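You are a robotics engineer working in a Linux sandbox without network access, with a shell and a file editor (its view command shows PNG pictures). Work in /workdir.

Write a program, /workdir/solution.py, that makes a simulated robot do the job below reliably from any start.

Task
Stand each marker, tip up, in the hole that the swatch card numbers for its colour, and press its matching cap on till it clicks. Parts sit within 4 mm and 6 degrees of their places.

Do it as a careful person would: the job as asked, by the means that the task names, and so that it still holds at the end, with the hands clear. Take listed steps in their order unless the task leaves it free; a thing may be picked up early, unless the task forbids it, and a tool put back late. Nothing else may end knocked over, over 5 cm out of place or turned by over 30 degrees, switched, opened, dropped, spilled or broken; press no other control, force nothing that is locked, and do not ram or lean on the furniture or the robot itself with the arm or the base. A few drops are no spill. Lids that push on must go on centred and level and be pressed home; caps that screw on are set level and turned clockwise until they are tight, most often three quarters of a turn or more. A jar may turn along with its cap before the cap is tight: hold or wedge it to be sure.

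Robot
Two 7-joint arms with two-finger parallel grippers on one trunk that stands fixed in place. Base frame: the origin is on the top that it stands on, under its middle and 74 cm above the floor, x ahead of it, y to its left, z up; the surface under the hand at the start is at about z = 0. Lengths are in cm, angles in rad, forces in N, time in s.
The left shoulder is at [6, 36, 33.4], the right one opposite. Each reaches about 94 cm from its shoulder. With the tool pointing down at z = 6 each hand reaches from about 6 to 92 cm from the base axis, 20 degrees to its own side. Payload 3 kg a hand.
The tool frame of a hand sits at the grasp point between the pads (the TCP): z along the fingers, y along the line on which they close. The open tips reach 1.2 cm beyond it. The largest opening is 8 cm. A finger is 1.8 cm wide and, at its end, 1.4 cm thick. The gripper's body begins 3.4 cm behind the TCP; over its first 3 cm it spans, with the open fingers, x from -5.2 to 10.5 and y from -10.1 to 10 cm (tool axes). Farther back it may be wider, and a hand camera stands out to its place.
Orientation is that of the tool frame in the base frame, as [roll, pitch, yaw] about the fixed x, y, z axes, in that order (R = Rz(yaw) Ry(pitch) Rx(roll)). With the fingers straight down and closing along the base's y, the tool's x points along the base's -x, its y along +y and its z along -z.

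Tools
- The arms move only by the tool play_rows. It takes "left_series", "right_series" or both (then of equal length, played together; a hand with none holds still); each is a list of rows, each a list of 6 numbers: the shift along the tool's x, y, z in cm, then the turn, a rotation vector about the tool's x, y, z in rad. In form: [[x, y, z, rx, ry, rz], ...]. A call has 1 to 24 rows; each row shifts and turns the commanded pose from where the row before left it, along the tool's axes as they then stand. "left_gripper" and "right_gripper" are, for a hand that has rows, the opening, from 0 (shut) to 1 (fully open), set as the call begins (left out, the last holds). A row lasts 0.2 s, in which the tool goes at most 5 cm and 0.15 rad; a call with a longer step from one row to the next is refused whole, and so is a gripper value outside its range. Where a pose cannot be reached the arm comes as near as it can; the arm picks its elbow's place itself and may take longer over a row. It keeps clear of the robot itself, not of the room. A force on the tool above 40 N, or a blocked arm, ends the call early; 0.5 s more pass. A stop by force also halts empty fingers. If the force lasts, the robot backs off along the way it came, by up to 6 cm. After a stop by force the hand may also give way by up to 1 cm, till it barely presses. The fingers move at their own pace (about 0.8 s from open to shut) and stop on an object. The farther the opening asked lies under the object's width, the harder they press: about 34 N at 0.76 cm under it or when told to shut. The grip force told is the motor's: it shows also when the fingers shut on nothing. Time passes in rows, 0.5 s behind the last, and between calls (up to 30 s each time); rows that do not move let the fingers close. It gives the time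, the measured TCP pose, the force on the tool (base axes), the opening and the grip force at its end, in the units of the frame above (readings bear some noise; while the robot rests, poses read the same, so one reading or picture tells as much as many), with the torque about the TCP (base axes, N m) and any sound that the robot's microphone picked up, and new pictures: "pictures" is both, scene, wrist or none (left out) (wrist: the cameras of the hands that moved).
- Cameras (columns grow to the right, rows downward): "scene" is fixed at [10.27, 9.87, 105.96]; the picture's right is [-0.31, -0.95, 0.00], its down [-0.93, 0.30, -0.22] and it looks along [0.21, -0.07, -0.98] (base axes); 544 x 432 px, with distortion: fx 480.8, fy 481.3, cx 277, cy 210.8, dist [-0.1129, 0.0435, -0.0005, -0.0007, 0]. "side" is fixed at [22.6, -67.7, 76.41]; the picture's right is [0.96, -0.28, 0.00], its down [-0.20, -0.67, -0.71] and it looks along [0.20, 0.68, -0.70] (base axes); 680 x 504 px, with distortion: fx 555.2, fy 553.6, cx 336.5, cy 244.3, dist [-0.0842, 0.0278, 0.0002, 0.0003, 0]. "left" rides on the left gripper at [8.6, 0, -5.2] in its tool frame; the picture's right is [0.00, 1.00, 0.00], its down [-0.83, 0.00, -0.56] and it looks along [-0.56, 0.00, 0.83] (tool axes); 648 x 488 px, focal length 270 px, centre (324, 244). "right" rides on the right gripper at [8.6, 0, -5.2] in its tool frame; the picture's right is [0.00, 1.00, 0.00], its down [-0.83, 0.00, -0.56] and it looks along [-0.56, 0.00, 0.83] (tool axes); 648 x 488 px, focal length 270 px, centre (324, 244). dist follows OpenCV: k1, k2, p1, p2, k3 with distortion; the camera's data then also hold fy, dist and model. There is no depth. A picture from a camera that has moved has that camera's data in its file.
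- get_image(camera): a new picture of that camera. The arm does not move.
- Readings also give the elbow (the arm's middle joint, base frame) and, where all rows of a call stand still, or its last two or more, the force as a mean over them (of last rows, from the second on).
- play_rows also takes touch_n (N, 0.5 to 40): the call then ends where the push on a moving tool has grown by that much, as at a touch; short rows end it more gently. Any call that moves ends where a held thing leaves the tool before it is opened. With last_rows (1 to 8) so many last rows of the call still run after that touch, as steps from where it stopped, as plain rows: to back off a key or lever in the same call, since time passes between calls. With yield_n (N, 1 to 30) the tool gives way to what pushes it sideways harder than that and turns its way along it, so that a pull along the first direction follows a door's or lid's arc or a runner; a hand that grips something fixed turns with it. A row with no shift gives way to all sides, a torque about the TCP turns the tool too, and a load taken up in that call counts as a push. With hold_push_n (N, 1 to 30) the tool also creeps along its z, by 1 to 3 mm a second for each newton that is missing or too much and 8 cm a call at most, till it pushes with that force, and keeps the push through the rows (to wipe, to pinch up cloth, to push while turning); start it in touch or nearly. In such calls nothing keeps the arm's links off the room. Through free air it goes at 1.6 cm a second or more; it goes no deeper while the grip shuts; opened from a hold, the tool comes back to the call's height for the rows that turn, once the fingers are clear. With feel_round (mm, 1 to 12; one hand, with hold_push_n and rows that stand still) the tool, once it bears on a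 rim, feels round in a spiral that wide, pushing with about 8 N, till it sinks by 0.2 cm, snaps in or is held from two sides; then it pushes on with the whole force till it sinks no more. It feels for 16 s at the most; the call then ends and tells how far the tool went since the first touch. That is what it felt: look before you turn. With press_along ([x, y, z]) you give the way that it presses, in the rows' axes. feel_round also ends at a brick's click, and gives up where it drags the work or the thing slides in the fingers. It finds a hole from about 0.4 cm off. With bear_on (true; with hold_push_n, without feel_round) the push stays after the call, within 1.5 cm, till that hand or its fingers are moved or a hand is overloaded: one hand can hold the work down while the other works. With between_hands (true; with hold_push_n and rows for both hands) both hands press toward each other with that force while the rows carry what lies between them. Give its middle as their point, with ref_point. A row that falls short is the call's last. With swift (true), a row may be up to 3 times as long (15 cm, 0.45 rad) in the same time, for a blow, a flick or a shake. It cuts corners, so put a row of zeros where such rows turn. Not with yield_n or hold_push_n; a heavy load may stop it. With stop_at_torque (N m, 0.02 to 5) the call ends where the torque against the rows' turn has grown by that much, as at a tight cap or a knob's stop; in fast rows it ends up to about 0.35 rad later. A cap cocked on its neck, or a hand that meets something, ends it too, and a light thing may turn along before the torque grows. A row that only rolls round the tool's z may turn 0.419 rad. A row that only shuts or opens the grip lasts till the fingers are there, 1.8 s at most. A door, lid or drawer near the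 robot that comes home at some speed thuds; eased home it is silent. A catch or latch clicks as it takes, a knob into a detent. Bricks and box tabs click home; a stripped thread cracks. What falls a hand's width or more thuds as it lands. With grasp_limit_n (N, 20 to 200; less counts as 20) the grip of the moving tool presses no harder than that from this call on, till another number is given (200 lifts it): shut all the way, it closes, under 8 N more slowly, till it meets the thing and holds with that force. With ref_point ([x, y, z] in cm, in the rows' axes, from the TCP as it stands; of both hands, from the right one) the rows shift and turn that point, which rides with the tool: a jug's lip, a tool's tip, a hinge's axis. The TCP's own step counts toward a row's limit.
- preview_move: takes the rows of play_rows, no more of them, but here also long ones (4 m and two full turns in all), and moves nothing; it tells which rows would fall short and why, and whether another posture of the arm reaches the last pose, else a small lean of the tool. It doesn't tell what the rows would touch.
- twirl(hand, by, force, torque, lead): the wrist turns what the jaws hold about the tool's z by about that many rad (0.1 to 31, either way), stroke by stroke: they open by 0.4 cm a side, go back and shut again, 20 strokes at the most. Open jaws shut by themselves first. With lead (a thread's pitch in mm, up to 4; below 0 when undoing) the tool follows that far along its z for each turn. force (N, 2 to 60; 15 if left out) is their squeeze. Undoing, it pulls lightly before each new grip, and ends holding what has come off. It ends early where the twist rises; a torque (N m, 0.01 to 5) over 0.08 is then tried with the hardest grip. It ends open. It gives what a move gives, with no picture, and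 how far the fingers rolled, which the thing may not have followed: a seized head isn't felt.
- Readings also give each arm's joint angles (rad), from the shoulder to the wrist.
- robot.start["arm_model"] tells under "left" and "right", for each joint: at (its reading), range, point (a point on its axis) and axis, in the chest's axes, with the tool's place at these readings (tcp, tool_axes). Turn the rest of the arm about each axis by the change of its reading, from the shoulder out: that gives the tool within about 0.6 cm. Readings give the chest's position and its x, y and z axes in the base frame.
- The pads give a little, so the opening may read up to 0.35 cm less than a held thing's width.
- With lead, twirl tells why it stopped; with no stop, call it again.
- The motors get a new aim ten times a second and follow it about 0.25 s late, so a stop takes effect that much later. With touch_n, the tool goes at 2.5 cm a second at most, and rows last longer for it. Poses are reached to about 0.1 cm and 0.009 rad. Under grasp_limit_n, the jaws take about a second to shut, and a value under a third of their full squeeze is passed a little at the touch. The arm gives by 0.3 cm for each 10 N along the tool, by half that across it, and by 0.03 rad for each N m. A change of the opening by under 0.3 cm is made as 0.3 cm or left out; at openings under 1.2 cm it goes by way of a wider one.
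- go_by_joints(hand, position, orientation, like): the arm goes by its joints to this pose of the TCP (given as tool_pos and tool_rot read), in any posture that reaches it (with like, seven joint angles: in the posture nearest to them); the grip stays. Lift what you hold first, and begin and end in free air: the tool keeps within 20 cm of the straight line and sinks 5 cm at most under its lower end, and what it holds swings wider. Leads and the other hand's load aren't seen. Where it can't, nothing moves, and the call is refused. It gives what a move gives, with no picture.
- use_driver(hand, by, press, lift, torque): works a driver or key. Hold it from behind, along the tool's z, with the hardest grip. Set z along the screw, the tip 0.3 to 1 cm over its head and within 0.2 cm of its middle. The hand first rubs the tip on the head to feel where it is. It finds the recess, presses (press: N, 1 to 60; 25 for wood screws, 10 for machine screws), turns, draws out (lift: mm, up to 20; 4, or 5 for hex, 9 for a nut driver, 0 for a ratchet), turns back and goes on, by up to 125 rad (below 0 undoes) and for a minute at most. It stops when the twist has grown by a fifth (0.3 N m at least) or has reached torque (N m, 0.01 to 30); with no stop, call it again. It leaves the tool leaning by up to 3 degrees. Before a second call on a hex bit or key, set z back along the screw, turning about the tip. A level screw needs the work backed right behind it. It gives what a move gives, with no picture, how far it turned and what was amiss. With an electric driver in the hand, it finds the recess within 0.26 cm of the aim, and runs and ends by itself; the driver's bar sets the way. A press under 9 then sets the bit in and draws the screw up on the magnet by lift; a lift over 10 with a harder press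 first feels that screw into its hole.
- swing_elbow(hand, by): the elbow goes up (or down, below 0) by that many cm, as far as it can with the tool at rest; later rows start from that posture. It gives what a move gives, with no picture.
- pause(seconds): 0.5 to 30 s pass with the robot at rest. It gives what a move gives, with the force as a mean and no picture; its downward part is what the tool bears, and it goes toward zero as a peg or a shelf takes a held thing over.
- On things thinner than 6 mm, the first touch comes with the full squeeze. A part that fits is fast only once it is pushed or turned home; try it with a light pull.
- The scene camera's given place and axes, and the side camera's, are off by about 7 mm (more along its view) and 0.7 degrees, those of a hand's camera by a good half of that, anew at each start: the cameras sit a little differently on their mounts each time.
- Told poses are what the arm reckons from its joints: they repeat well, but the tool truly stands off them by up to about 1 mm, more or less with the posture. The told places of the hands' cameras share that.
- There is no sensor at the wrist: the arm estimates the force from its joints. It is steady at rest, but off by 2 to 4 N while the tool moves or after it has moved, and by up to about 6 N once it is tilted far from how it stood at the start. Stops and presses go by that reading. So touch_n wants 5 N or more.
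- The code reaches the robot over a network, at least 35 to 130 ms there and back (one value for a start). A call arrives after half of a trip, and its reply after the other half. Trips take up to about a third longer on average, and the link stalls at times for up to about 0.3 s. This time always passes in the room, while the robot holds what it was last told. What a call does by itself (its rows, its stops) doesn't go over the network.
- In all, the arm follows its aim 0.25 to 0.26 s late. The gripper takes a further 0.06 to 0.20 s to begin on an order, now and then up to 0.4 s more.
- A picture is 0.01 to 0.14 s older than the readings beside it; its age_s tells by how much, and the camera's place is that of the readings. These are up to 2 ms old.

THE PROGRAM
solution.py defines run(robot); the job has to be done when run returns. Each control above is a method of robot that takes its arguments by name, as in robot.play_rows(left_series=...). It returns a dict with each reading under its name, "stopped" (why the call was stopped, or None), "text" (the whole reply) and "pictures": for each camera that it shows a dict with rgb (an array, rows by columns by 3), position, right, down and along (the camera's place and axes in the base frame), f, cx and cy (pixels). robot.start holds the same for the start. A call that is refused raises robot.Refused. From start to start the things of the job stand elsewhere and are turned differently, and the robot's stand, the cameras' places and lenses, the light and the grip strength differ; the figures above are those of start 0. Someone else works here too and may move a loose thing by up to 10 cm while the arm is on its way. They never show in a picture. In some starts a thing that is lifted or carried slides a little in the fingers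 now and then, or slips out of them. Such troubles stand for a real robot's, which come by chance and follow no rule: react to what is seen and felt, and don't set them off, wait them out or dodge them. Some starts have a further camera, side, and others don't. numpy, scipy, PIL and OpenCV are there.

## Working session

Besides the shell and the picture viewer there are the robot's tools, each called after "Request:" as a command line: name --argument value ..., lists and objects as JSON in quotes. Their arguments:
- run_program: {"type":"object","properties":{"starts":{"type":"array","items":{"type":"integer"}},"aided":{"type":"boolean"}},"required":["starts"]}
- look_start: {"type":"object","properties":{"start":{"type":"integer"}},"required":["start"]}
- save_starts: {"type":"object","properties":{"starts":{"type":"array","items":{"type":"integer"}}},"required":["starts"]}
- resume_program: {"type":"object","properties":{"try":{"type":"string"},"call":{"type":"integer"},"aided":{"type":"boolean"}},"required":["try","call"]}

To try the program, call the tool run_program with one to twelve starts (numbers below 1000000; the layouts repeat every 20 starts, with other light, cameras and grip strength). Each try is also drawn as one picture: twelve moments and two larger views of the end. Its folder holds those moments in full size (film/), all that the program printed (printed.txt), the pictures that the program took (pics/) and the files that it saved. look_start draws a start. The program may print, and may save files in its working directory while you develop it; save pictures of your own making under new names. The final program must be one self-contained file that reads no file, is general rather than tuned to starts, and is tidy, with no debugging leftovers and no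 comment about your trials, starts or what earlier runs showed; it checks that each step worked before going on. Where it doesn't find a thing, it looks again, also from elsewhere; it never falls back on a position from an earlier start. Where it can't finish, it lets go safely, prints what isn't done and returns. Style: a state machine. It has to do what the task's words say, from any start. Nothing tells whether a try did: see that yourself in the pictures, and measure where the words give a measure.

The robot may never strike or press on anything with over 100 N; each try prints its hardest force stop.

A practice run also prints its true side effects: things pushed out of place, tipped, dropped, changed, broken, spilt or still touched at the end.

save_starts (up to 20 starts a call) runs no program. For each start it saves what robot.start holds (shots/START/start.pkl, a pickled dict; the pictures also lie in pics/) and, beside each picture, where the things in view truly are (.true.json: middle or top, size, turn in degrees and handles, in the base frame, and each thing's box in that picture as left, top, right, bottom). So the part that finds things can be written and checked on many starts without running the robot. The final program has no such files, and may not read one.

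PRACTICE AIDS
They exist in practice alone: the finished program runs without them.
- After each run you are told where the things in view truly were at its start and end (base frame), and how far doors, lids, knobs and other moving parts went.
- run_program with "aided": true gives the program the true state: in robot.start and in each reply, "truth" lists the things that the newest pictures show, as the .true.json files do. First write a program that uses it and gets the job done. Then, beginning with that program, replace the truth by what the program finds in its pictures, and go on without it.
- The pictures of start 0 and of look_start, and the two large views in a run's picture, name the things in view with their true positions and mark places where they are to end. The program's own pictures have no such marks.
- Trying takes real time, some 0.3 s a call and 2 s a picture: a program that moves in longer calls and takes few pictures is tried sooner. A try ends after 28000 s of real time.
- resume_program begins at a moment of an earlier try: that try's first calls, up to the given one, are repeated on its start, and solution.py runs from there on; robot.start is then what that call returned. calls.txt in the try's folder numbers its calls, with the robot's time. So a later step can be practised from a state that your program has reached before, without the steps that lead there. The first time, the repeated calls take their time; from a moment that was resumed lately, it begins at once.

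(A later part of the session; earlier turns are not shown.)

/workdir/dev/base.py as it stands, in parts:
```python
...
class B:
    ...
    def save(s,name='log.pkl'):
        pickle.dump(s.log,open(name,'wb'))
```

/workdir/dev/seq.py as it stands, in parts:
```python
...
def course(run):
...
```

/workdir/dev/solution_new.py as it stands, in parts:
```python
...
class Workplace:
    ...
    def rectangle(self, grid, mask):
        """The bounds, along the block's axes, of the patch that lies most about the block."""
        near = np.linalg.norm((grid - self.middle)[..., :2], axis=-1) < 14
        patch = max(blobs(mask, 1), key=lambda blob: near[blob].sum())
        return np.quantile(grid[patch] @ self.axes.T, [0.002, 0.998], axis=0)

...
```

```bash
cd /workdir && for d in runs/026_*; do echo "== $d: $(cmp solution.py $d/solution.py && echo same)"; cat $d/printed.txt | head -10; done; python3 dev/seq.py $(ls runs | grep ^026_); cat dev/seq.py
```

```text
== runs/026_start160: same
== runs/026_start161: same
== runs/026_start163: same
== runs/026_start166: same
== runs/026_start167: same
== runs/026_start169: same
== runs/026_start171: same
== runs/026_start173: same
== runs/026_start174: same
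== runs/026_start178: same
start160  S081lsss A114l(35,15). A143r(35,-20). A173l(33,24). A200r(33,-29). A228l(43,22). A255r(49,-28)lll8 A281r(46,-30). A308l(44,13) A323l(45,10). A352r(35,-16). A378l(35,20). A403r(33,-25). A428l(33,29). A456r(44,-5). A479r(47,-18) A493r(50,-30). A517r(48,-22) A532r(45,-11). A559l(47,22) A574l(40,21). B597l
start161  S094lsss A133l(42,-11) A159r(41,-16) A179l(30,15). A205r(30,-20). A232l(28,24). A259r(28,-29). A288l(39,9). A314l(43,32). A343r(47,1) A366l(39,-1)lll10 A393l(43,14) A413r(39,-1). A439r(30,-16). A464l(30,19). A489r(28,-25). A514l(28,29). A541r(40,-7). A566r(40,-12). A593l(45,-11) A607l(35,-21)lll10 A635l(53,30) A658r(36,-22) S668rs A680l(33,-17). B701l
start163  S085lsss A108r(40,6) A130l(35,20). A157r(35,-16). A184l(33,29). A210r(33,-24). A235r(44,-3). A265l(48,5) A280l(44,9). A307r(48,-15) A319r(44,-6). A347l(35,42) A364l(44,15)lll8 A395r(35,-11). A419l(35,25). A444r(33,-20). A468l(33,33). A493l(42,32). A519l(49,36). A547r(46,2) S550rs A555r(46,0) A570r(44,-1). A594r(51,-20) A610r(41,-9). B636l
start166  S094lsss A132l(30,15). A159r(30,-21). A188l(28,24). A215r(28,-29). A244l(45,30). A268l(42,2) A283l(39,7). A314r(45,-10) A329r(39,-8). A357l(35,31) A374l(39,10). A404r(30,-16)lll23ll A456l(30,19). A481r(28,-25). A506l(28,28). A532r(44,-30). A556r(39,-2) A573r(34,-24). A597r(40,-23) A612r(39,-11) S615rs A620r(39,-10). A648l(46,33) A662l(43,31). B687l
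start167  S084lsss A120l(52,-12) A141l(35,5). A169r(35,-31). A197l(33,14). A223r(33,-39). A249r(47,-11). A276l(46,2). A302r(49,-37)lll10 A332r(42,-16) A348r(45,-22). A375r(35,-26). A400l(35,10). A425r(33,-35). A451l(33,19). A474l(45,-5). A497l(52,21). A523l(50,2) A538l(46,2). A565r(55,-43) S568rs A573r(57,-47). B598l
start169  S098lsss A134l(47,6) A150l(30,15). A180r(30,-21). A207l(28,24). A235r(28,-29). A261r(42,-5)lll10 A288r(45,0) A304r(35,-21). A334r(43,18) A359l(39,4). A384l(47,31) A386l(48,30) A404l(43,30). A433r(30,-16). A458l(30,19). A483r(28,-25). A508l(28,28). A532l(39,9) S540ls A552r(44,-29). A575r(35,19) A597l(35,-21) A599l(34,-21). A623l(43,23) A637l(35,22). A666r(46,17) S679ls A691r(47,17) A709r(45,-30). B736l
start171  S081lsssss A120l(52,-7) A136l(35,15). A163r(35,-21). A190l(33,24). A218r(33,-29). A246l(48,1). A273r(42,-13). A301l(41,31). A324l(49,27) A339l(44,7). A367r(35,-16). A393l(35,19). A419r(33,-25). A444l(33,28). A470r(50,-11) A490l(44,9). A519r(51,19) A542l(44,7). A567l(47,22) A579l(50,31). A606r(49,-30) A622r(48,-29). B648l
start173  S087lsss A121l(30,10). A149r(30,-26)lll20 A193l(28,19). A221r(28,-35). A247r(38,-13). A273r(44,-10) A287r(39,-8)lll10 A320l(42,2) A336l(39,3). A359l(30,27) A373l(43,25)lll10 A407r(30,-21). A432l(30,15). A456r(28,-30). A481l(28,24). A506r(41,-36). A533l(46,-6) S550rs A560l(46,-6) S582rs A593l(41,10) A608l(39,5). A634r(37,-21) A649r(39,-16) A651r(39,-17)lll11 A682l(43,16) A698l(39,6)lll10 B721l
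start174  S092lsss A130l(30,15)lll8 A161r(30,-21). A189l(28,24). A217r(28,-29). A246l(39,5). A277r(36,18). A301r(43,-24)lll10 A334l(47,-14) A358r(39,-4). A385r(30,-16)lll8 A414l(30,20). A438r(28,-25). A463l(28,28). A487l(41,16)lll25 A531l(45,37). A558r(43,-10) A575r(35,20)lll8 A599r(45,-18) A613r(35,-25). B640l
start178  S090lsss A108l(30,15). A137r(30,-21). A167l(28,24). A195r(28,-29). A224l(43,4). A247l(45,-21). A272l(45,27)lll10 A303l(36,35) A317l(39,10). A348r(30,-16). A375l(30,20). A399r(28,-25). A424l(28,28). A447l(43,-2) A460l(35,-21). A484l(35,1) A501l(43,27) A503l(43,27). A530r(44,-7) A551l(39,9). A577l(30,32) A590l(36,32). B613l
# the course of a run without a trace, from where its pictures were taken: A approach, S search, L line-up/confirm, B block view
import glob,json,os,sys,numpy as np
from scipy.spatial.transform import Rotation
CAM=Rotation.from_matrix(np.array([[0,1,0],[-0.83,0,-0.56],[-0.56,0,0.83]]).T).as_matrix()
def course(run):
    calls=[l.split() for l in open(f'/workdir/runs/{run}/calls.txt')]; imgs=[c for c in calls if c[-1]=='get_image']
    fs=[f for f in sorted(glob.glob(f'/workdir/runs/{run}/pics/*.json'),key=lambda f:int(os.path.basename(f).split('_')[0])) if not os.path.basename(f).startswith('000')]
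    out=[]
    for c,f in list(zip(imgs,fs))[13:]:
        d=json.load(open(f)); R=np.column_stack([d['right'],d['down'],d['along']])@CAM.T; p=np.array(d['position'])-R@[8.6,0,-5.2]
        tilt=np.degrees(np.arctan2(R[2,0],-R[2,2]))
        k='L' if tilt<-35 else 'A' if p[2]<14.5 else 'B' if -17<tilt<-9 else 'S'
        out.append((k,int(c[0]),os.path.basename(f)[:-5],p))
    return out
if __name__=='__main__':
    for run in sys.argv[1:]:
        o=course(run); s=''
        for (k,c,n,p),prev in zip(o,[('-',0)]+o):
            if k=='A' or k!=prev[0] and k in 'SB': s+=' '+k+n.split('_')[0]+n.split('_')[1][0]+('(%.0f,%.0f)'%tuple(p[:2]) if k=='A' else '')
            else: s+=k.lower()+(str(c-prev[1]) if k=='L' and prev[0]=='L' and c-prev[1] not in(2,5,7) else '')
        print(run[4:],s.replace('lll ','. '))
```

```bash
cd /workdir && ls runs/026_start169; grep -n -i -E "force|stop" runs/026_start169/calls.txt | head -20; head -5 runs/026_start169/calls.txt
```

```text
calls.txt
film
film.png
pics
printed.txt
solution.py
1 1.2 s play_rows
2 2.2 s play_rows
3 3.4 s go_by_joints
4 4.8 s play_rows
5 5.8 s go_by_joints
```

View /workdir/runs/026_start169/film.png

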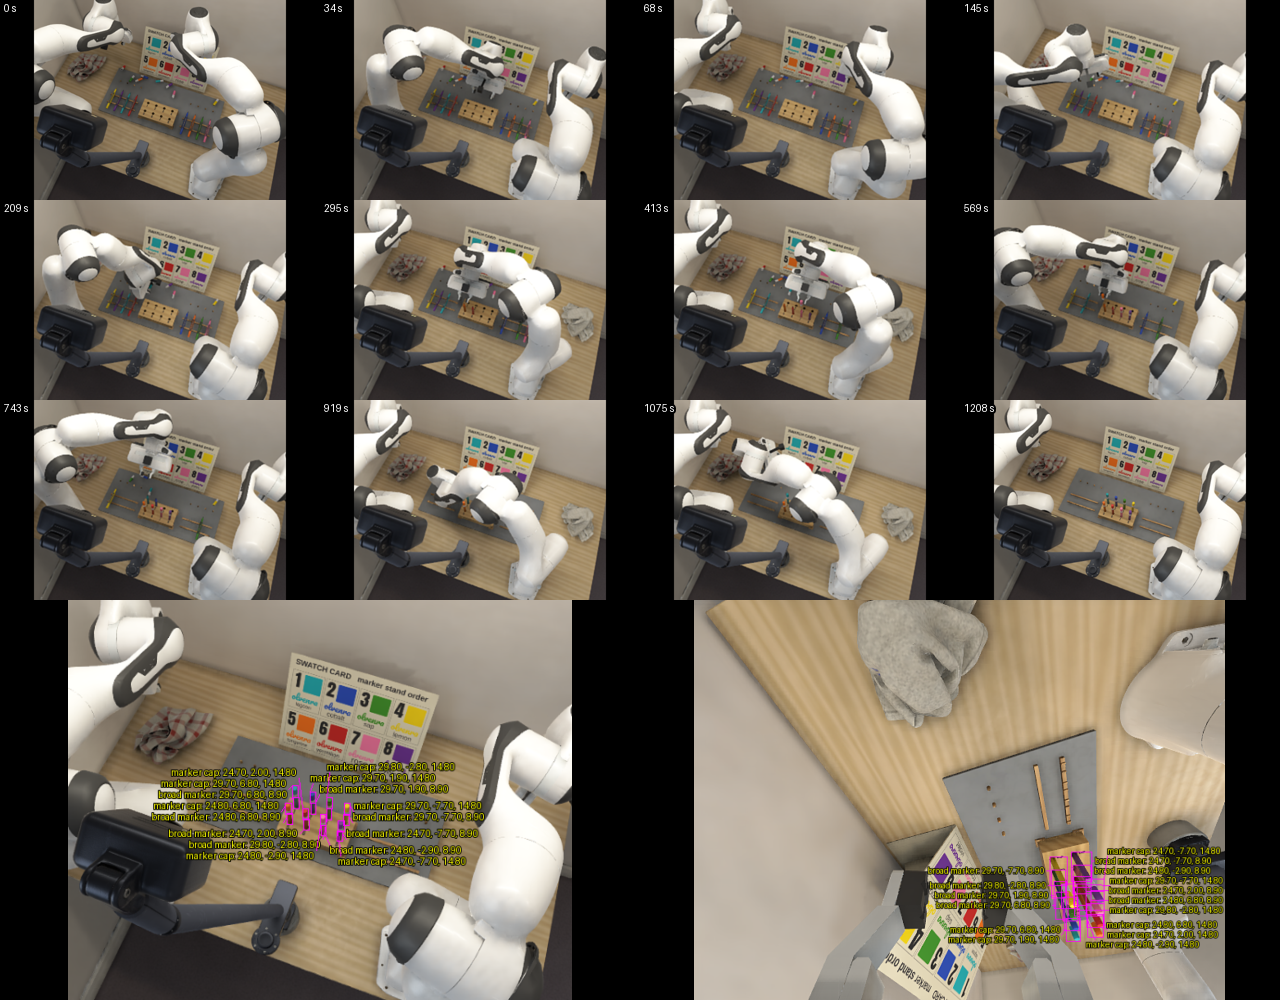

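```bash
cd /workdir && cmp solution.py runs/026_start169/solution.py && echo same; ls dev | head -80; python3 - <<'E'
import sys; sys.path.insert(0,'dev')
from seq import course
for r,rng in (('026_start169',(380,410)),('026_start169',(525,560)),('026_start169',(590,605)),('026_start169',(660,712)),('026_start173',(530,610)),('026_start161',(655,685)),('026_start163',(545,572)),('026_start166',(610,622)),('026_start167',(563,575))):
    print(r,[(k,c,n,tuple(round(float(v),1) for v in p)) for k,c,n,p in course(r) if rng[0]<=int(n.split('_')[0])<=rng[1]])
E
awk '{print $4}' runs/026_start169/calls.txt | sort | uniq -c; ls runs/026_start169/pics | wc -l; cat runs/026_start169/pics/$(ls runs/026_start169/pics | grep json | sed -n 30p)
```

```text
same
b1.py
b10.py
b11.py
b12.py
b13.py
b2.py
b3.py
b4.py
b5.py
b6.py
b7.py
b8.py
b9.py
base.py
bench.py
build.sh
cache
cal8.pkl
cal_009_start20.pkl
cal_009_start22.pkl
cal_009_start23.pkl
cal_009_start24.pkl
cal_010_start20.pkl
cal_010_start26.pkl
cal_010_start39.pkl
cal_011_start21.pkl
cal_011_start27.pkl
cal_011_start29.pkl
cal_011_start31.pkl
cal_011_start32.pkl
cal_011_start34.pkl
cal_011_start35.pkl
cal_011_start37.pkl
cal_011_start38.pkl
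cal_011_start43.pkl
cal_011_start48.pkl
cal_011_start56.pkl
cal_012_start18.pkl
cal_012_start2.pkl
cal_012_start25.pkl
cal_012_start4.pkl
cal_012_start6.pkl
cal_012_start9.pkl
e0.npy
e1.py
e2.py
e3.py
e4.py
e5.py
ends.py
faults.py
h1.pkl
h2.pkl
h3.pkl
h4.pkl
h5.pkl
h6.pkl
job_009_start22.pkl
job_011_start31.pkl
job_011_start35.pkl
job_011_start56.pkl
kin.py
lib.py
m1.png
m2.png
m_held.png
m_slid.png
m_stand.png
mont.py
nopegs.py
o1.py
o1.txt
o2.py
o2.txt
o3.py
o3.txt
o4.txt
o5a.txt
o5b.txt
o6a.txt
026_start169 [('L', 336, '380_left', (25.8, 6.7, 20.4)), ('A', 340, '384_left', (47.3, 30.7, 9.5)), ('A', 342, '386_left', (47.6, 30.3, 9.5)), ('A', 359, '404_left', (43.2, 30.5, 9.3))]
026_start169 [('L', 476, '527_left', (30.8, -7.7, 16.3)), ('A', 481, '532_left', (39.3, 9.1, 9.3)), ('S', 489, '540_left', (38.8, 8.8, 18.4)), ('S', 491, '542_left', (38.7, 9.2, 18.3)), ('A', 500, '552_right', (44.0, -29.3, 9.1))]
026_start169 [('A', 544, '597_left', (34.9, -20.8, 9.3)), ('A', 546, '599_left', (34.4, -20.8, 9.3))]
026_start169 [('A', 610, '666_right', (46.4, 16.8, 9.3)), ('S', 623, '679_left', (46.6, 15.5, 18.4)), ('S', 625, '681_left', (46.7, 15.8, 18.3)), ('A', 635, '691_right', (46.5, 16.9, 9.4)), ('A', 652, '709_right', (45.1, -30.0, 9.2))]
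026_start173 [('A', 482, '533_left', (46.3, -6.0, 9.2)), ('S', 498, '550_right', (46.6, -6.0, 18.3)), ('S', 500, '552_right', (46.6, -5.6, 18.2)), ('A', 508, '560_left', (46.3, -6.0, 9.3)), ('S', 529, '582_right', (38.7, -16.5, 18.3)), ('S', 531, '584_right', (38.7, -16.2, 18.3)), ('A', 540, '593_left', (41.0, 10.2, 9.0)), ('A', 554, '608_left', (39.4, 5.3, 9.4))]
026_start161 [('A', 603, '658_right', (35.7, -22.1, 9.2)), ('S', 613, '668_right', (34.3, -16.0, 18.2)), ('S', 615, '670_right', (34.3, -15.7, 18.3)), ('A', 625, '680_left', (33.3, -17.2, 9.3))]
026_start163 [('A', 496, '547_right', (46.3, 2.2, 9.1)), ('S', 499, '550_right', (46.6, 2.0, 18.3)), ('S', 501, '552_right', (46.6, 2.4, 18.3)), ('A', 504, '555_right', (46.4, 0.0, 9.1)), ('A', 518, '570_right', (44.2, -0.8, 9.2))]
026_start166 [('A', 560, '612_right', (39.5, -11.3, 8.9)), ('S', 563, '615_right', (38.9, -11.5, 18.0)), ('S', 565, '617_right', (38.9, -11.0, 18.0)), ('A', 568, '620_right', (39.5, -10.1, 8.9))]
026_start167 [('A', 513, '565_right', (54.6, -43.0, 8.5)), ('S', 516, '568_right', (53.8, -43.9, 17.9)), ('S', 518, '570_right', (53.9, -43.4, 17.9)), ('A', 521, '573_right', (57.3, -46.6, 8.1))]
     97 get_image
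     83 go_by_joints
    502 play_rows
202
{"position": [34.84, 6.83, 14.52], "right": [-0.0012, -1.0, -0.001], "down": [0.0209, -0.0011, 0.9998], "along": [-0.9998, 0.0011, 0.0209], "f": 269.5, "cx": 324.0, "cy": 244.0, "age_s": 0.044}
```

```bash
cd /workdir && cat src/h_job*
```

```text
# ---------------------------------------------------------------- the job

MOST_TRIES = 9              # for each part in each round
MOST_ROUNDS = 3
MOST_UPSETS = 8             # interrupted moves in a row
FIRST_LOOK = 5.9            # from a part's lower end down to the hole or the tip that it goes to
IN_PLACE = 0.36             # the support that shows a part where it belongs
# Where to feel for a way in, ahead of and beside the best guess. The camera is less sure of how far ahead.
PROBES = ((0, 0), (0.2, 0), (-0.2, 0), (0, 0.17), (0, -0.17), (0.4, 0), (-0.4, 0))


class State(Enum):
    SURVEY = auto()         # find the holes, read the card, map the work place and the parts
    CHOOSE = auto()         # the next part, and how to take it
    SEARCH = auto()         # look for a part that isn't where it was
    APPROACH = auto()       # go over it and look once more
    PICK = auto()
    LAY_DOWN = auto()       # put it where it can be taken properly
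    CARRY = auto()          # swing it upright over its place
    STAND = auto()          # a marker into its hole
    PRESS = auto()          # a cap onto its marker
    CONFIRM = auto()        # see that it stayed there
    TAMP = auto()           # push home a cap that has not clicked
    RECOVER = auto()        # a move ended early
    REVIEW = auto()         # look over the work, and take up again what isn't done
    DONE = auto()


class Interrupted(Exception):
    """A move could not be made or did not get there, or the part left the fingers."""


class Job:
    def __init__(self, robot):
        self.robot = robot
        self.arms = [Arm(robot, "left"), Arm(robot, "right")]
        self.place = self.planner = None
        self.markers, self.caps = [], []
        self.parked = set()
        self.part = self.grasp = None       # the part in work, and how it is taken
        self.grip = None                    # where it is in the tool frame, while it is held
        self.heading = 0.0                  # of the hand that sets it in place
        self.relay = False                  # it is only to be laid down elsewhere
        self.upsets = self.rounds = 0

    def run(self):
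        state = State.SURVEY
        while state is not State.DONE:
            try:
                state = getattr(self, state.name.lower())()
            except (Interrupted, self.robot.Refused):
                state = State.RECOVER
        self.finish()

    # -- moving about

    def park(self, arm):
        if arm not in self.parked:
            self.travel(arm, parking(arm, self.place), alone=False)
            arm.straighten()
            self.parked.add(arm)

    def route(self, arm, goal, opening=None):
        """The corners of a free way to goal for the hand and what it holds, or None."""
        if self.planner is None:
            return [pose.at_height(max(arm.pose.pos[2], goal.pos[2])) for pose in (arm.pose, goal)]
        carrying = self.grip is not None and arm is self.arm
        held = self.grip.at(np.array([0, self.part.shape.length])) if carrying else None
        cloud = self.planner.obstacles(self.part if carrying else None)
        return self.planner.route(arm, goal, cloud, held, max(arm.width, opening or 0))

    def travel(self, arm, goal, opening=None, alone=True):
        """Up, across and down to goal, with the other arm out of the way."""
        for other in self.arms:
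            if alone and other is not arm:
                self.park(other)
        self.parked.discard(arm)
        goal = arm.wound(goal)
        corners = self.route(arm, goal, opening)
        if corners is None:
            raise Interrupted
        if np.linalg.norm(corners[0].pos - arm.pose.pos) > 0.1:
            self.shift(arm, corners[0])
        arm.next_opening = opening
        if not all(arm.fly(corner) for corner in corners[1:]):
            raise Interrupted
        if abs(arm.joints[2]) > 0.15:
            arm.straighten()
        if np.linalg.norm(goal.pos - arm.pose.pos) > 0.02:
            self.shift(arm, goal)

    def shift(self, arm, *poses, **options):
        if self.dropped() or not arm.move(*poses, **options):
            raise Interrupted

    def views_from(self, viewpoints):
        """A view from each of these (arm, pose) that can be got to."""
        for arm, pose in viewpoints:
            with suppress(Interrupted):
                self.travel(arm, pose, FULL_OPENING)
                yield View(arm)

    def views_of_block(self):
        return self.views_from(self.planner.viewpoints(self.place.middle + 6 * UP, 22, FROM_BEYOND))

    # -- the part in the fingers

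    def dropped(self):
        return self.grip is not None and self.arm.width < 0.5

    def held_axis(self):
        return self.grip.from_frame(self.arm.pos, self.arm.rot)

    def upright_at(self, end):
        return upright_pose(self.grip, end, self.heading)

    def line_up(self, spot, height, margin):
        """Bring the part down over a spot in two steps, and see at each how it sits in the fingers. Gives the views."""
        views = []
        for rise in (FIRST_LOOK, height):
            self.shift(self.arm, self.upright_at(spot + rise * UP), step=2.0)
            views.append(View(self.arm))
            grip, support = fit_held(self.part, views[-1], self.grasp.grip, margin)
            if support > 0.4:
                self.grip = grip
        return views

    def thread(self, ledge, height, depth):
        """Lower the part from height above a ledge to depth below it, feeling about if it catches. True once past."""
        arm = self.arm
        for ahead, aside in PROBES:
            spot = ledge + ahead * direction(self.heading) + aside * direction(self.heading + 90)
            self.shift(arm, self.upright_at(spot + height * UP), step=1.0)
            arm.feel(self.upright_at(spot - depth * UP), step=0.3)
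            sunk = ledge[2] - self.held_axis().end[2]
            if sunk > 0.6 * depth:
                return True
            self.shift(arm, arm.pose.raised(max(sunk, 0) + 0.5), step=0.5)
            height = max(-sunk, 0) + 0.5
        return False

    def lift_to(self, z):
        """Straight up, until the part's lower end is at this height."""
        self.shift(self.arm, self.arm.pose.raised(z - self.held_axis().end[2]), step=1.0)

    def let_go(self, axis, rise):
        """Open the fingers a little, so that the part stays at axis, and go straight up."""
        self.arm.set_fingers(max(self.arm.width, self.grasp.width - 0.15) + 0.15 + 2 * RELEASE_GAP)
        self.part.axis, self.part.sure, self.grip = axis, False, None
        self.shift(self.arm, self.arm.pose.raised(rise), step=1.5)

    # -- states

    def survey(self):
        for arm in self.arms:
            self.shift(arm, arm.pose.at_height(38))
        views, card_views, holes = [], [], None
        overviews = ((0, 44, 0), (1, 42, -10), (0, 38, 12), (1, 48, 0))
        for view in self.views_from((self.arms[i], camera_pose([x, y, 42], 180, 30)) for i, x, y in overviews):
            views.append(view)
            holes = find_holes(view)
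            if holes is not None:
                break
        for change in (0, 3, -3) if holes is not None else ():
            middle = holes.mean(axis=0)
            for arm in self.arms:
                at_card = camera_pose(middle + [5 + change, arm.side * 8, 31 + change], 180, -22)
                poses = [camera_pose(middle + [5 + change, arm.side * 25, 26], 180, 21)]
                poses += [viewing_pose(middle, arm.mirrored(az), tilt + change, 19, ahead)
                          for az, tilt, ahead in ((180, 38, 5), (90, 34, 8), (30, -15, 8), (0, -50, 32))]
                card_views += self.views_from([(arm, at_card)])
                views += self.views_from((arm, pose) for pose in poses)
            measured = calibrate_cameras(views, holes)
            if measured is None:
                continue
            holes = measured
            balance_colours(views, holes)
            for view in card_views:
                view.calibrate()
            card = read_card(card_views, views, holes)
            if card is not None:
                self.take_stock(Workplace(views, holes, card), views, card_views)
                return State.CHOOSE
        return State.DONE

    def take_stock(self, place, views, card_views):
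        self.place = place
        self.markers = [Part(MARKER, colour, hole) for colour, hole in zip(place.card.colours, place.card.holes)]
        self.caps = [Part(CAP, marker.colour, marker.hole, marker) for marker in self.markers]
        parts = self.markers + self.caps
        for part in parts:
            locate(place, part, views + card_views)
        place.map_fixtures(views, np.concatenate([np.zeros((0, 3))] + [part.points() for part in parts if part.axis]))
        self.planner = Planner(place, self.arms, parts)

    def choose(self):
        """Row by row, the near one first, since the hand reaches in over the far one."""
        planner = self.planner
        left = [part for part in planner.parts if not part.home and part.tries < MOST_TRIES]
        for self.part in left:
            if planner.seated(self.part, self.part.axis):
                return State.CONFIRM
            if not self.part.sure:
                return State.SEARCH
        left.sort(key=lambda part: abs((part.axis.end - self.place.middle) @ self.place.axes[1]))
        # Standing markers leave the hand less room, so caps that would be shut in are moved first.
        early = [part for part in left if part.marker and not part.marker.home and not planner.can_wait(part)]
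        if self.take_one(early, planner.moving_grasp, relay=True):
            return State.APPROACH
        for turn in range(4):
            due = [part for part in left if planner.turn(part) == turn and (part.marker is None or part.marker.home)]
            ready = [part for part in due if part.flat or (part.shape is MARKER and abs(part.axis.way[2]) < STEEP)]
            for least in (0.35, TIGHTEST):
                if (self.take_one(ready, partial(planner.working_grasp, least=least), relay=False)
                        or self.take_one(due, partial(planner.moving_grasp, least=least), relay=True)):
                    return State.APPROACH
            if self.take_one(due, partial(planner.moving_grasp, grasps=awkward_grasps), relay=True):
                return State.APPROACH
            # What is passed over now is harder to place later, so it gets another look.
            for self.part in due:
                if self.part.tries < 3:
                    self.part.tries = 3
                    return State.SEARCH
        return State.REVIEW

    def take_one(self, parts, plan, relay):
        """Settle on the first of these parts for which plan finds a grasp. False if there is none."""
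        for part in parts:
            grasp = plan(part)
            if grasp:
                self.part, self.grasp, self.arm, self.relay = part, grasp, grasp.arm, relay
                return True
        return False

    def search(self):
        """Look where the part was last seen, then all over the work place."""
        part, place = self.part, self.place
        part.sure = False
        sweep = [place.middle + [x, y] @ place.axes - BLOCK_HEIGHT * UP
                 for x, y in ((12, 0), (8, 28), (8, -28), (-12, 0), (-10, 24), (-10, -24))]
        visited = []
        while sweep and not part.sure:
            middle = part.axis and part.axis.at(part.shape.length / 2)
            close = part.axis and len(visited) < 3 and all(np.linalg.norm(middle - spot) > 2 for spot in visited)
            visited += [middle] if close else []
            viewpoints = self.planner.viewpoints(*((middle, 24) if close else (sweep.pop(0), 32)), FROM_ABOVE)
            views = []
            for view in islice(self.views_from(viewpoints), 4 if close else 2):
                views.append(view)
                if len(views) > 1:
                    locate(place, part, views, any_slope=True)
                if part.sure:
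                    break
            for other in self.planner.parts:
                shown = other.sure and all(in_sight(view, other.shape, other.axis) for view in views)
                if other is not part and not other.home and len(views) > 1 and (shown or not other.sure):
                    locate(place, other, views)
        if not part.sure:
            part.tries = MOST_TRIES
        elif self.planner.seated(part, part.axis):
            return self.settle()
        return State.CHOOSE

    def approach(self):
        part, arm, grasp = self.part, self.arm, self.grasp
        part.tries += 1
        part.failures.append((grasp, 3.0))
        self.travel(arm, grasp.pose.raised(HOVER), grasp.opening)
        part.failures.pop()
        if abs(part.axis.way[2]) > STEEP:
            return State.PICK           # from above it, a part on end shows too little to improve on its place
        axis, support = fit_resting(part, View(arm))
        if support < WELL_SUPPORTED:
            return State.SEARCH
        pinch = (grasp.pose.pos - part.axis.end) @ part.axis.way
        moved = axis.at(pinch) - part.axis.at(pinch)
        turned = hue_gap(heading_of(axis.way), heading_of(part.axis.way))
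        part.axis = axis
        if np.linalg.norm(moved) > 0.4 or abs(turned) > 8:
            return State.CHOOSE
        pose = grasp.pose.shifted(moved * [1, 1, 0])
        self.grasp = grasp._replace(pose=pose._replace(az=pose.az + turned))
        return State.PICK

    def pick(self):
        part, arm, grasp = self.part, self.arm, self.grasp
        self.shift(arm, grasp.pose.raised(3.5))
        blocked = arm.feel(grasp.pose, step=0.3) and arm.pos[2] > grasp.pose.pos[2] + 0.2
        if not blocked:
            blocked = not arm.set_fingers(0.0)
        elif any(np.linalg.norm(grasp.pose.pos - old.pose.pos) < 1.5 for old, _ in part.failures):
            # Stopped here once before, so something is in the way of one of the fingers.
            tips = np.array([(0, side * (grasp.opening / 2 + 0.7), 1.2) for side in (1, -1)])
            self.planner.snags.append(columns(arm.pos + tips @ arm.rot.T, self.place.table_z, 0.45))
        if blocked or not -0.45 < arm.width - grasp.width < 0.35:
            part.sure = False
            part.failures.append((grasp, 0.45))
            arm.set_fingers(grasp.opening)
            self.shift(arm, arm.pose.raised(HOVER))
            return State.SEARCH
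        self.grip, self.upsets = grasp.grip, 0
        if part.shape is MARKER and part.flat:
            self.planner.rests.append(part.axis)
        self.shift(arm, arm.pose.raised(3), step=1.0)
        return State.LAY_DOWN if self.relay else State.CARRY

    def lay_down(self):
        """On a free spot, or else back where it was."""
        part, arm = self.part, self.arm
        spots = self.planner.lay_bys(part, arm, self.grip, arm.width) if self.upsets < 3 else ()
        pose, spot = next((both for both in spots if self.route(arm, both[0].raised(4))), (self.grasp.pose, None))
        self.travel(arm, pose.raised(4))
        arm.feel(pose, step=0.35)
        if not spot:
            part.failures.append((self.grasp, 3.0))
            self.let_go(part.axis, 5)
            return State.SEARCH
        self.let_go(laid_level(part, self.held_axis(), spot.end[2]), 5)
        part.sure = part.flat = True
        return State.CHOOSE

    def carry(self):
        part, arm, planner = self.part, self.arm, self.planner
        pose = planner.seating(part, arm, self.grip, planner.obstacles(part, part.marker))
        if pose is None:
            return State.LAY_DOWN
        self.heading = pose.az
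        self.travel(arm, pose.raised(HOLE_DEPTH + FIRST_LOOK))
        return State.STAND if part.shape is MARKER else State.PRESS

    def sight_hole(self, view):
        """The part's hole, as this view sees it and the free ones round it."""
        holes = self.place.holes
        free = holes[[marker.hole for marker in self.markers if not marker.home]]
        offsets = [view.at_height(pixel, holes[0, 2]) - free[i] for i, pixel in spot_holes(view, free, 0.5).items()]
        return holes[self.part.hole] + (np.median(offsets, axis=0) if offsets else 0)

    def stand(self):
        hole = self.place.holes[self.part.hole]
        for height in (1.6, 2.6):
            views = self.line_up(hole, height, 0.1)
            if self.thread(self.sight_hole(views[-1]), 0.9, HOLE_DEPTH + 0.3):
                self.let_go(self.planner.seat(self.part), 6)
                return State.CONFIRM
        return State.LAY_DOWN

    def press(self):
        """Only the last attempt leaves a cap on its marker that has not clicked."""
        cap, marker, seat = self.part, self.part.marker, self.planner.seat(self.part)
        for height, margin, last in ((1.6, 0.3, False), (2.2, 0.12, False), (1.2, 0.2, True)):
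            tip = marker.axis.at(MARKER.length)
            self.stands(marker, *self.line_up(tip, height, margin))
            self.arm.clicked = False
            borne = self.thread(marker.axis.at(NOSE), MARKER.length - NOSE + 0.7, 0.95) and self.push_home(seat.end)
            if self.arm.clicked or (borne and last):
                cap.clicked = self.arm.clicked
                self.let_go(seat, 4.5)
                return State.CONFIRM
            marker.nudged = True
            self.lift_to(tip[2] + 1.6)
        marker.home = marker.sure = False
        return State.LAY_DOWN

    def push_home(self, seat):
        """Push the cap down its marker until it clicks. True if it is borne there."""
        arm = self.arm
        arm.feel(self.upright_at(seat + 0.5 * UP), step=0.3)
        borne = False
        if self.held_axis().end[2] < seat[2] + 1.2:
            for force in (20, 33):
                if not arm.clicked:
                    borne = arm.feel(self.upright_at(seat - 1.5 * UP), force, step=0.12) or arm.force[2] > 12
        return borne

    def stands(self, part, *views):
        """Whether these views show the part where it belongs; if so, its place is brought up to date."""
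        axis, support = fit_standing(part, views, self.planner.seat(part))
        if support < IN_PLACE or not self.planner.seated(part, axis):
            return False
        part.axis = axis
        return True

    def confirm(self):
        if any(self.stands(self.part, view) for view in chain([View(self.arm)], islice(self.views_of_block(), 3))):
            return self.settle()
        self.part.clicked = False
        return State.SEARCH

    def settle(self):
        """The part is where it belongs. A cap is home only once it has clicked."""
        if self.part.shape is CAP and not self.part.clicked:
            return State.TAMP
        self.part.home = self.part.sure = True
        return State.CHOOSE

    def tamp(self):
        """Push on the cap's top with the shut fingers, harder than a grip can."""
        cap = self.part
        cap.tries += 1
        self.arm = arm = self.planner.nearest_arms(cap.axis.end)[0]
        pose = arm.wound(Pose(cap.axis.at(CAP.length) + finger_reach(0) * UP, arm.mirrored(150), 0.0))
        self.travel(arm, pose.raised(2.5), 0.0)
        arm.clicked = False
        borne = arm.feel(pose.raised(-1), step=0.3) and arm.feel(arm.pose.raised(-2.5), 32, step=0.12)
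        # A cap that bears this much at the height of its seat was home already.
        cap.clicked = arm.clicked or (borne and arm.pos[2] - finger_reach(0) < self.planner.seat(cap).at(CAP.length)[2] + 0.2)
        self.shift(arm, arm.pose.raised(5))
        cap.home = cap.sure = cap.clicked
        return State.CHOOSE

    def recover(self):
        self.upsets += 1
        if self.upsets > MOST_UPSETS:
            return State.DONE
        if self.dropped():
            part, axis = self.part, self.held_axis()
            part.axis = self.planner.seat(part)
            if np.linalg.norm((axis.end - part.axis.end)[:2]) > 1:
                part.axis = laid_level(part, axis, self.place.mat_z + part.shape.radius)
            part.sure, self.grip = False, None
        for arm in self.arms:
            arm.adopt_reading()
            if arm.pos[2] < 24:
                arm.move(arm.pose.raised(5), step=1.0)
            arm.straighten()
        if self.planner is None:
            return State.SURVEY
        self.part.tries += 1
        if self.grip is None:
            return State.CHOOSE
        self.part.failures.append((self.grasp, 3.0))
        return State.LAY_DOWN

    def review(self):
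        unseen = [cap if cap.home else cap.marker for cap in self.caps if cap.marker.home]
        for view in islice(self.views_of_block(), 3):
            unseen = [part for part in unseen if not self.stands(part, view)]
            if not unseen:
                break
        for part in unseen:
            part.home = False
        for part in self.planner.parts:
            if not part.home:
                part.sure, part.tries, part.failures = False, 0, []
        self.planner.snags.clear()
        self.rounds += 1
        return State.DONE if self.rounds == MOST_ROUNDS or all(cap.home for cap in self.caps) else State.CHOOSE

    def finish(self):
        if self.grip is not None:
            self.arm.feel(self.arm.pose.at_height(self.place.table_z))
            with suppress(Interrupted):
                self.let_go(self.held_axis(), 8)
        for arm in self.arms:
            with suppress(Interrupted):
                self.park(arm)
        if self.planner is None:
            print("Not done: the block and the swatch card could not be made out.")
        for part in self.markers + self.caps:
            if not part.home:
                print(f"Not done: the {part.shape.name} of hue {part.colour.hue:.0f} degrees is not in its place.")


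def run(robot):
    Job(robot).run()
```

```bash
cd /workdir && echo 169; sed -n '481,492p;610,626p' runs/026_start169/calls.txt | tr '\n' ';'; echo; echo 173; sed -n '482,532p' runs/026_start173/calls.txt | tr '\n' ';'; echo; echo 161; sed -n '603,616p' runs/026_start161/calls.txt | tr '\n' ';'; echo
python3 - <<'E'
from PIL import Image, ImageDraw
rows=[[('169','532_left'),('169','540_left'),('169','542_left')],
[('169','666_right'),('169','679_left'),('169','691_right')],
[('173','533_left'),('173','550_right'),('173','560_left')],
[('173','582_right'),('161','658_right'),('161','668_right')]]
W,H=520,392
m=Image.new('RGB',(W*3,H*4))
for r,row in enumerate(rows):
    for c,(s,n) in enumerate(row):
        im=Image.open(f'runs/026_start{s}/pics/{n}.png').convert('RGB').resize((W,H)); d=ImageDraw.Draw(im); d.rectangle([0,0,110,14],fill='black'); d.text((2,1),f'{s} {n}',fill='white'); m.paste(im,(c*W,r*H))
m.save('dev/m_026_events.png')
E
```

```text
169
481 839.2 s get_image;482 840.3 s play_rows;483 843.3 s play_rows;484 844.5 s play_rows;485 845.7 s play_rows;486 846.9 s play_rows;487 848.3 s play_rows;488 850.5 s play_rows;489 850.6 s get_image;490 853.4 s play_rows;491 853.5 s get_image;492 857.2 s play_rows;610 1076.2 s get_image;611 1077.2 s play_rows;612 1080.2 s play_rows;613 1081.3 s play_rows;614 1082.5 s play_rows;615 1083.6 s play_rows;616 1085.3 s play_rows;617 1089.5 s play_rows;618 1091.4 s go_by_joints;619 1092.4 s play_rows;620 1094.8 s play_rows;621 1096.6 s go_by_joints;622 1098.4 s play_rows;623 1098.5 s get_image;624 1101.3 s play_rows;625 1101.4 s get_image;626 1105.9 s play_rows;
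173
482 891.2 s get_image;483 892.3 s play_rows;484 895.3 s play_rows;485 897.0 s play_rows;486 898.4 s play_rows;487 900.1 s play_rows;488 901.9 s play_rows;489 903.6 s play_rows;490 908.0 s play_rows;491 909.4 s go_by_joints;492 910.3 s play_rows;493 912.9 s play_rows;494 914.7 s go_by_joints;495 916.6 s play_rows;496 917.8 s go_by_joints;497 919.6 s play_rows;498 919.7 s get_image;499 922.6 s play_rows;500 922.7 s get_image;501 925.6 s play_rows;502 928.6 s play_rows;503 930.4 s go_by_joints;504 931.4 s play_rows;505 935.9 s play_rows;506 937.5 s go_by_joints;507 939.6 s play_rows;508 939.7 s get_image;509 940.8 s play_rows;510 943.8 s play_rows;511 945.5 s play_rows;512 946.9 s play_rows;513 948.9 s play_rows;514 952.5 s play_rows;515 954.2 s play_rows;516 955.5 s play_rows;517 957.3 s play_rows;518 958.2 s go_by_joints;519 961.4 s play_rows;520 962.9 s go_by_joints;521 964.3 s play_rows;522 965.5 s go_by_joints;523 966.5 s play_rows;524 969.4 s play_rows;525 971.3 s go_by_joints;526 972.9 s play_rows;527 974.0 s go_by_joints;528 975.8 s play_rows;529 975.9 s get_image;530 978.8 s play_rows;531 978.9 s get_image;532 983.6 s play_rows;
161
603 1116.7 s get_image;604 1117.8 s play_rows;605 1120.8 s play_rows;606 1122.3 s play_rows;607 1124.0 s play_rows;608 1125.9 s play_rows;609 1128.1 s play_rows;610 1129.3 s go_by_joints;611 1132.6 s play_rows;612 1133.8 s play_rows;613 1134.0 s get_image;614 1136.9 s play_rows;615 1137.0 s get_image;616 1140.1 s play_rows;
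```

View /workdir/dev/m_026_events.png

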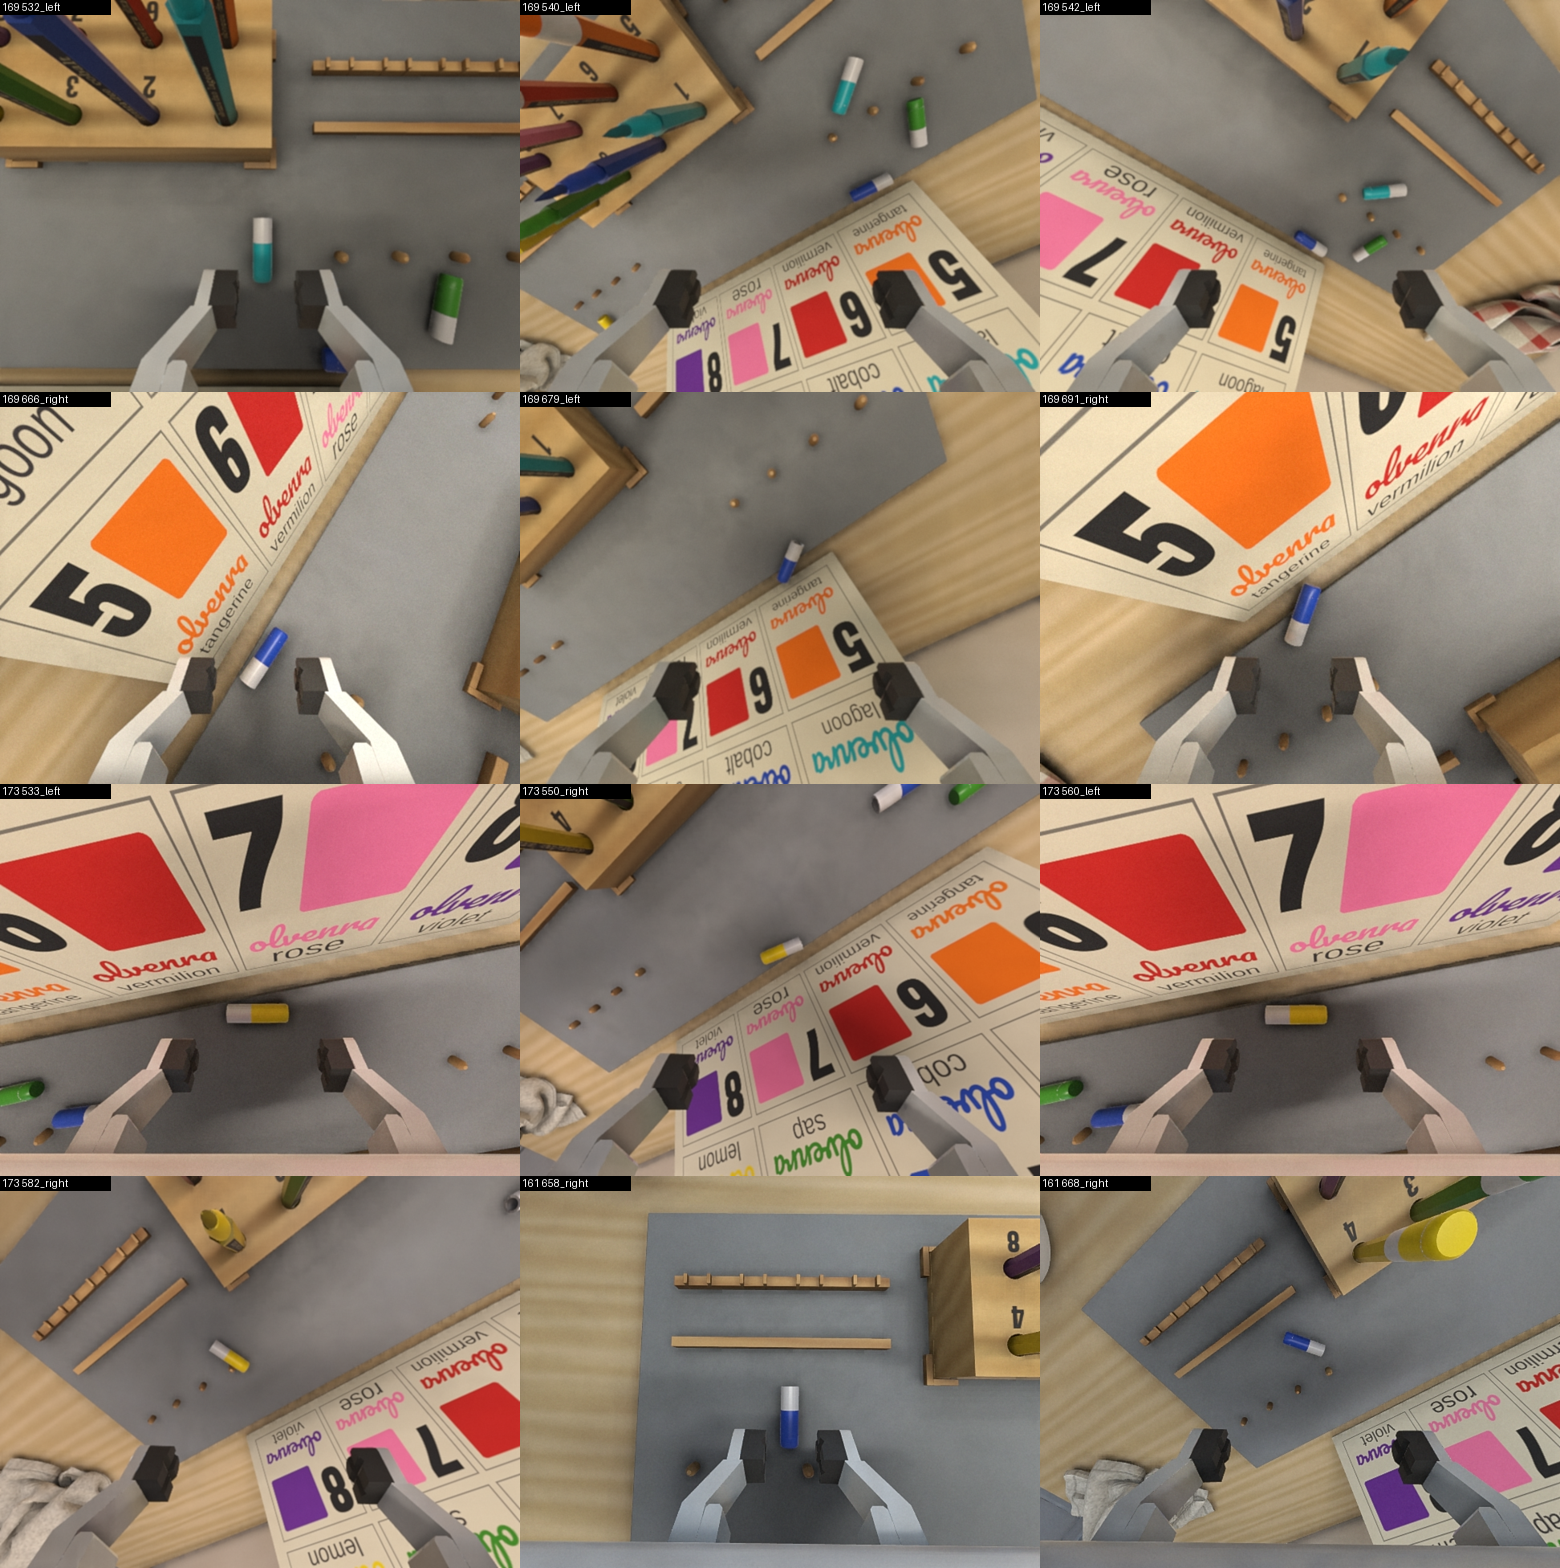

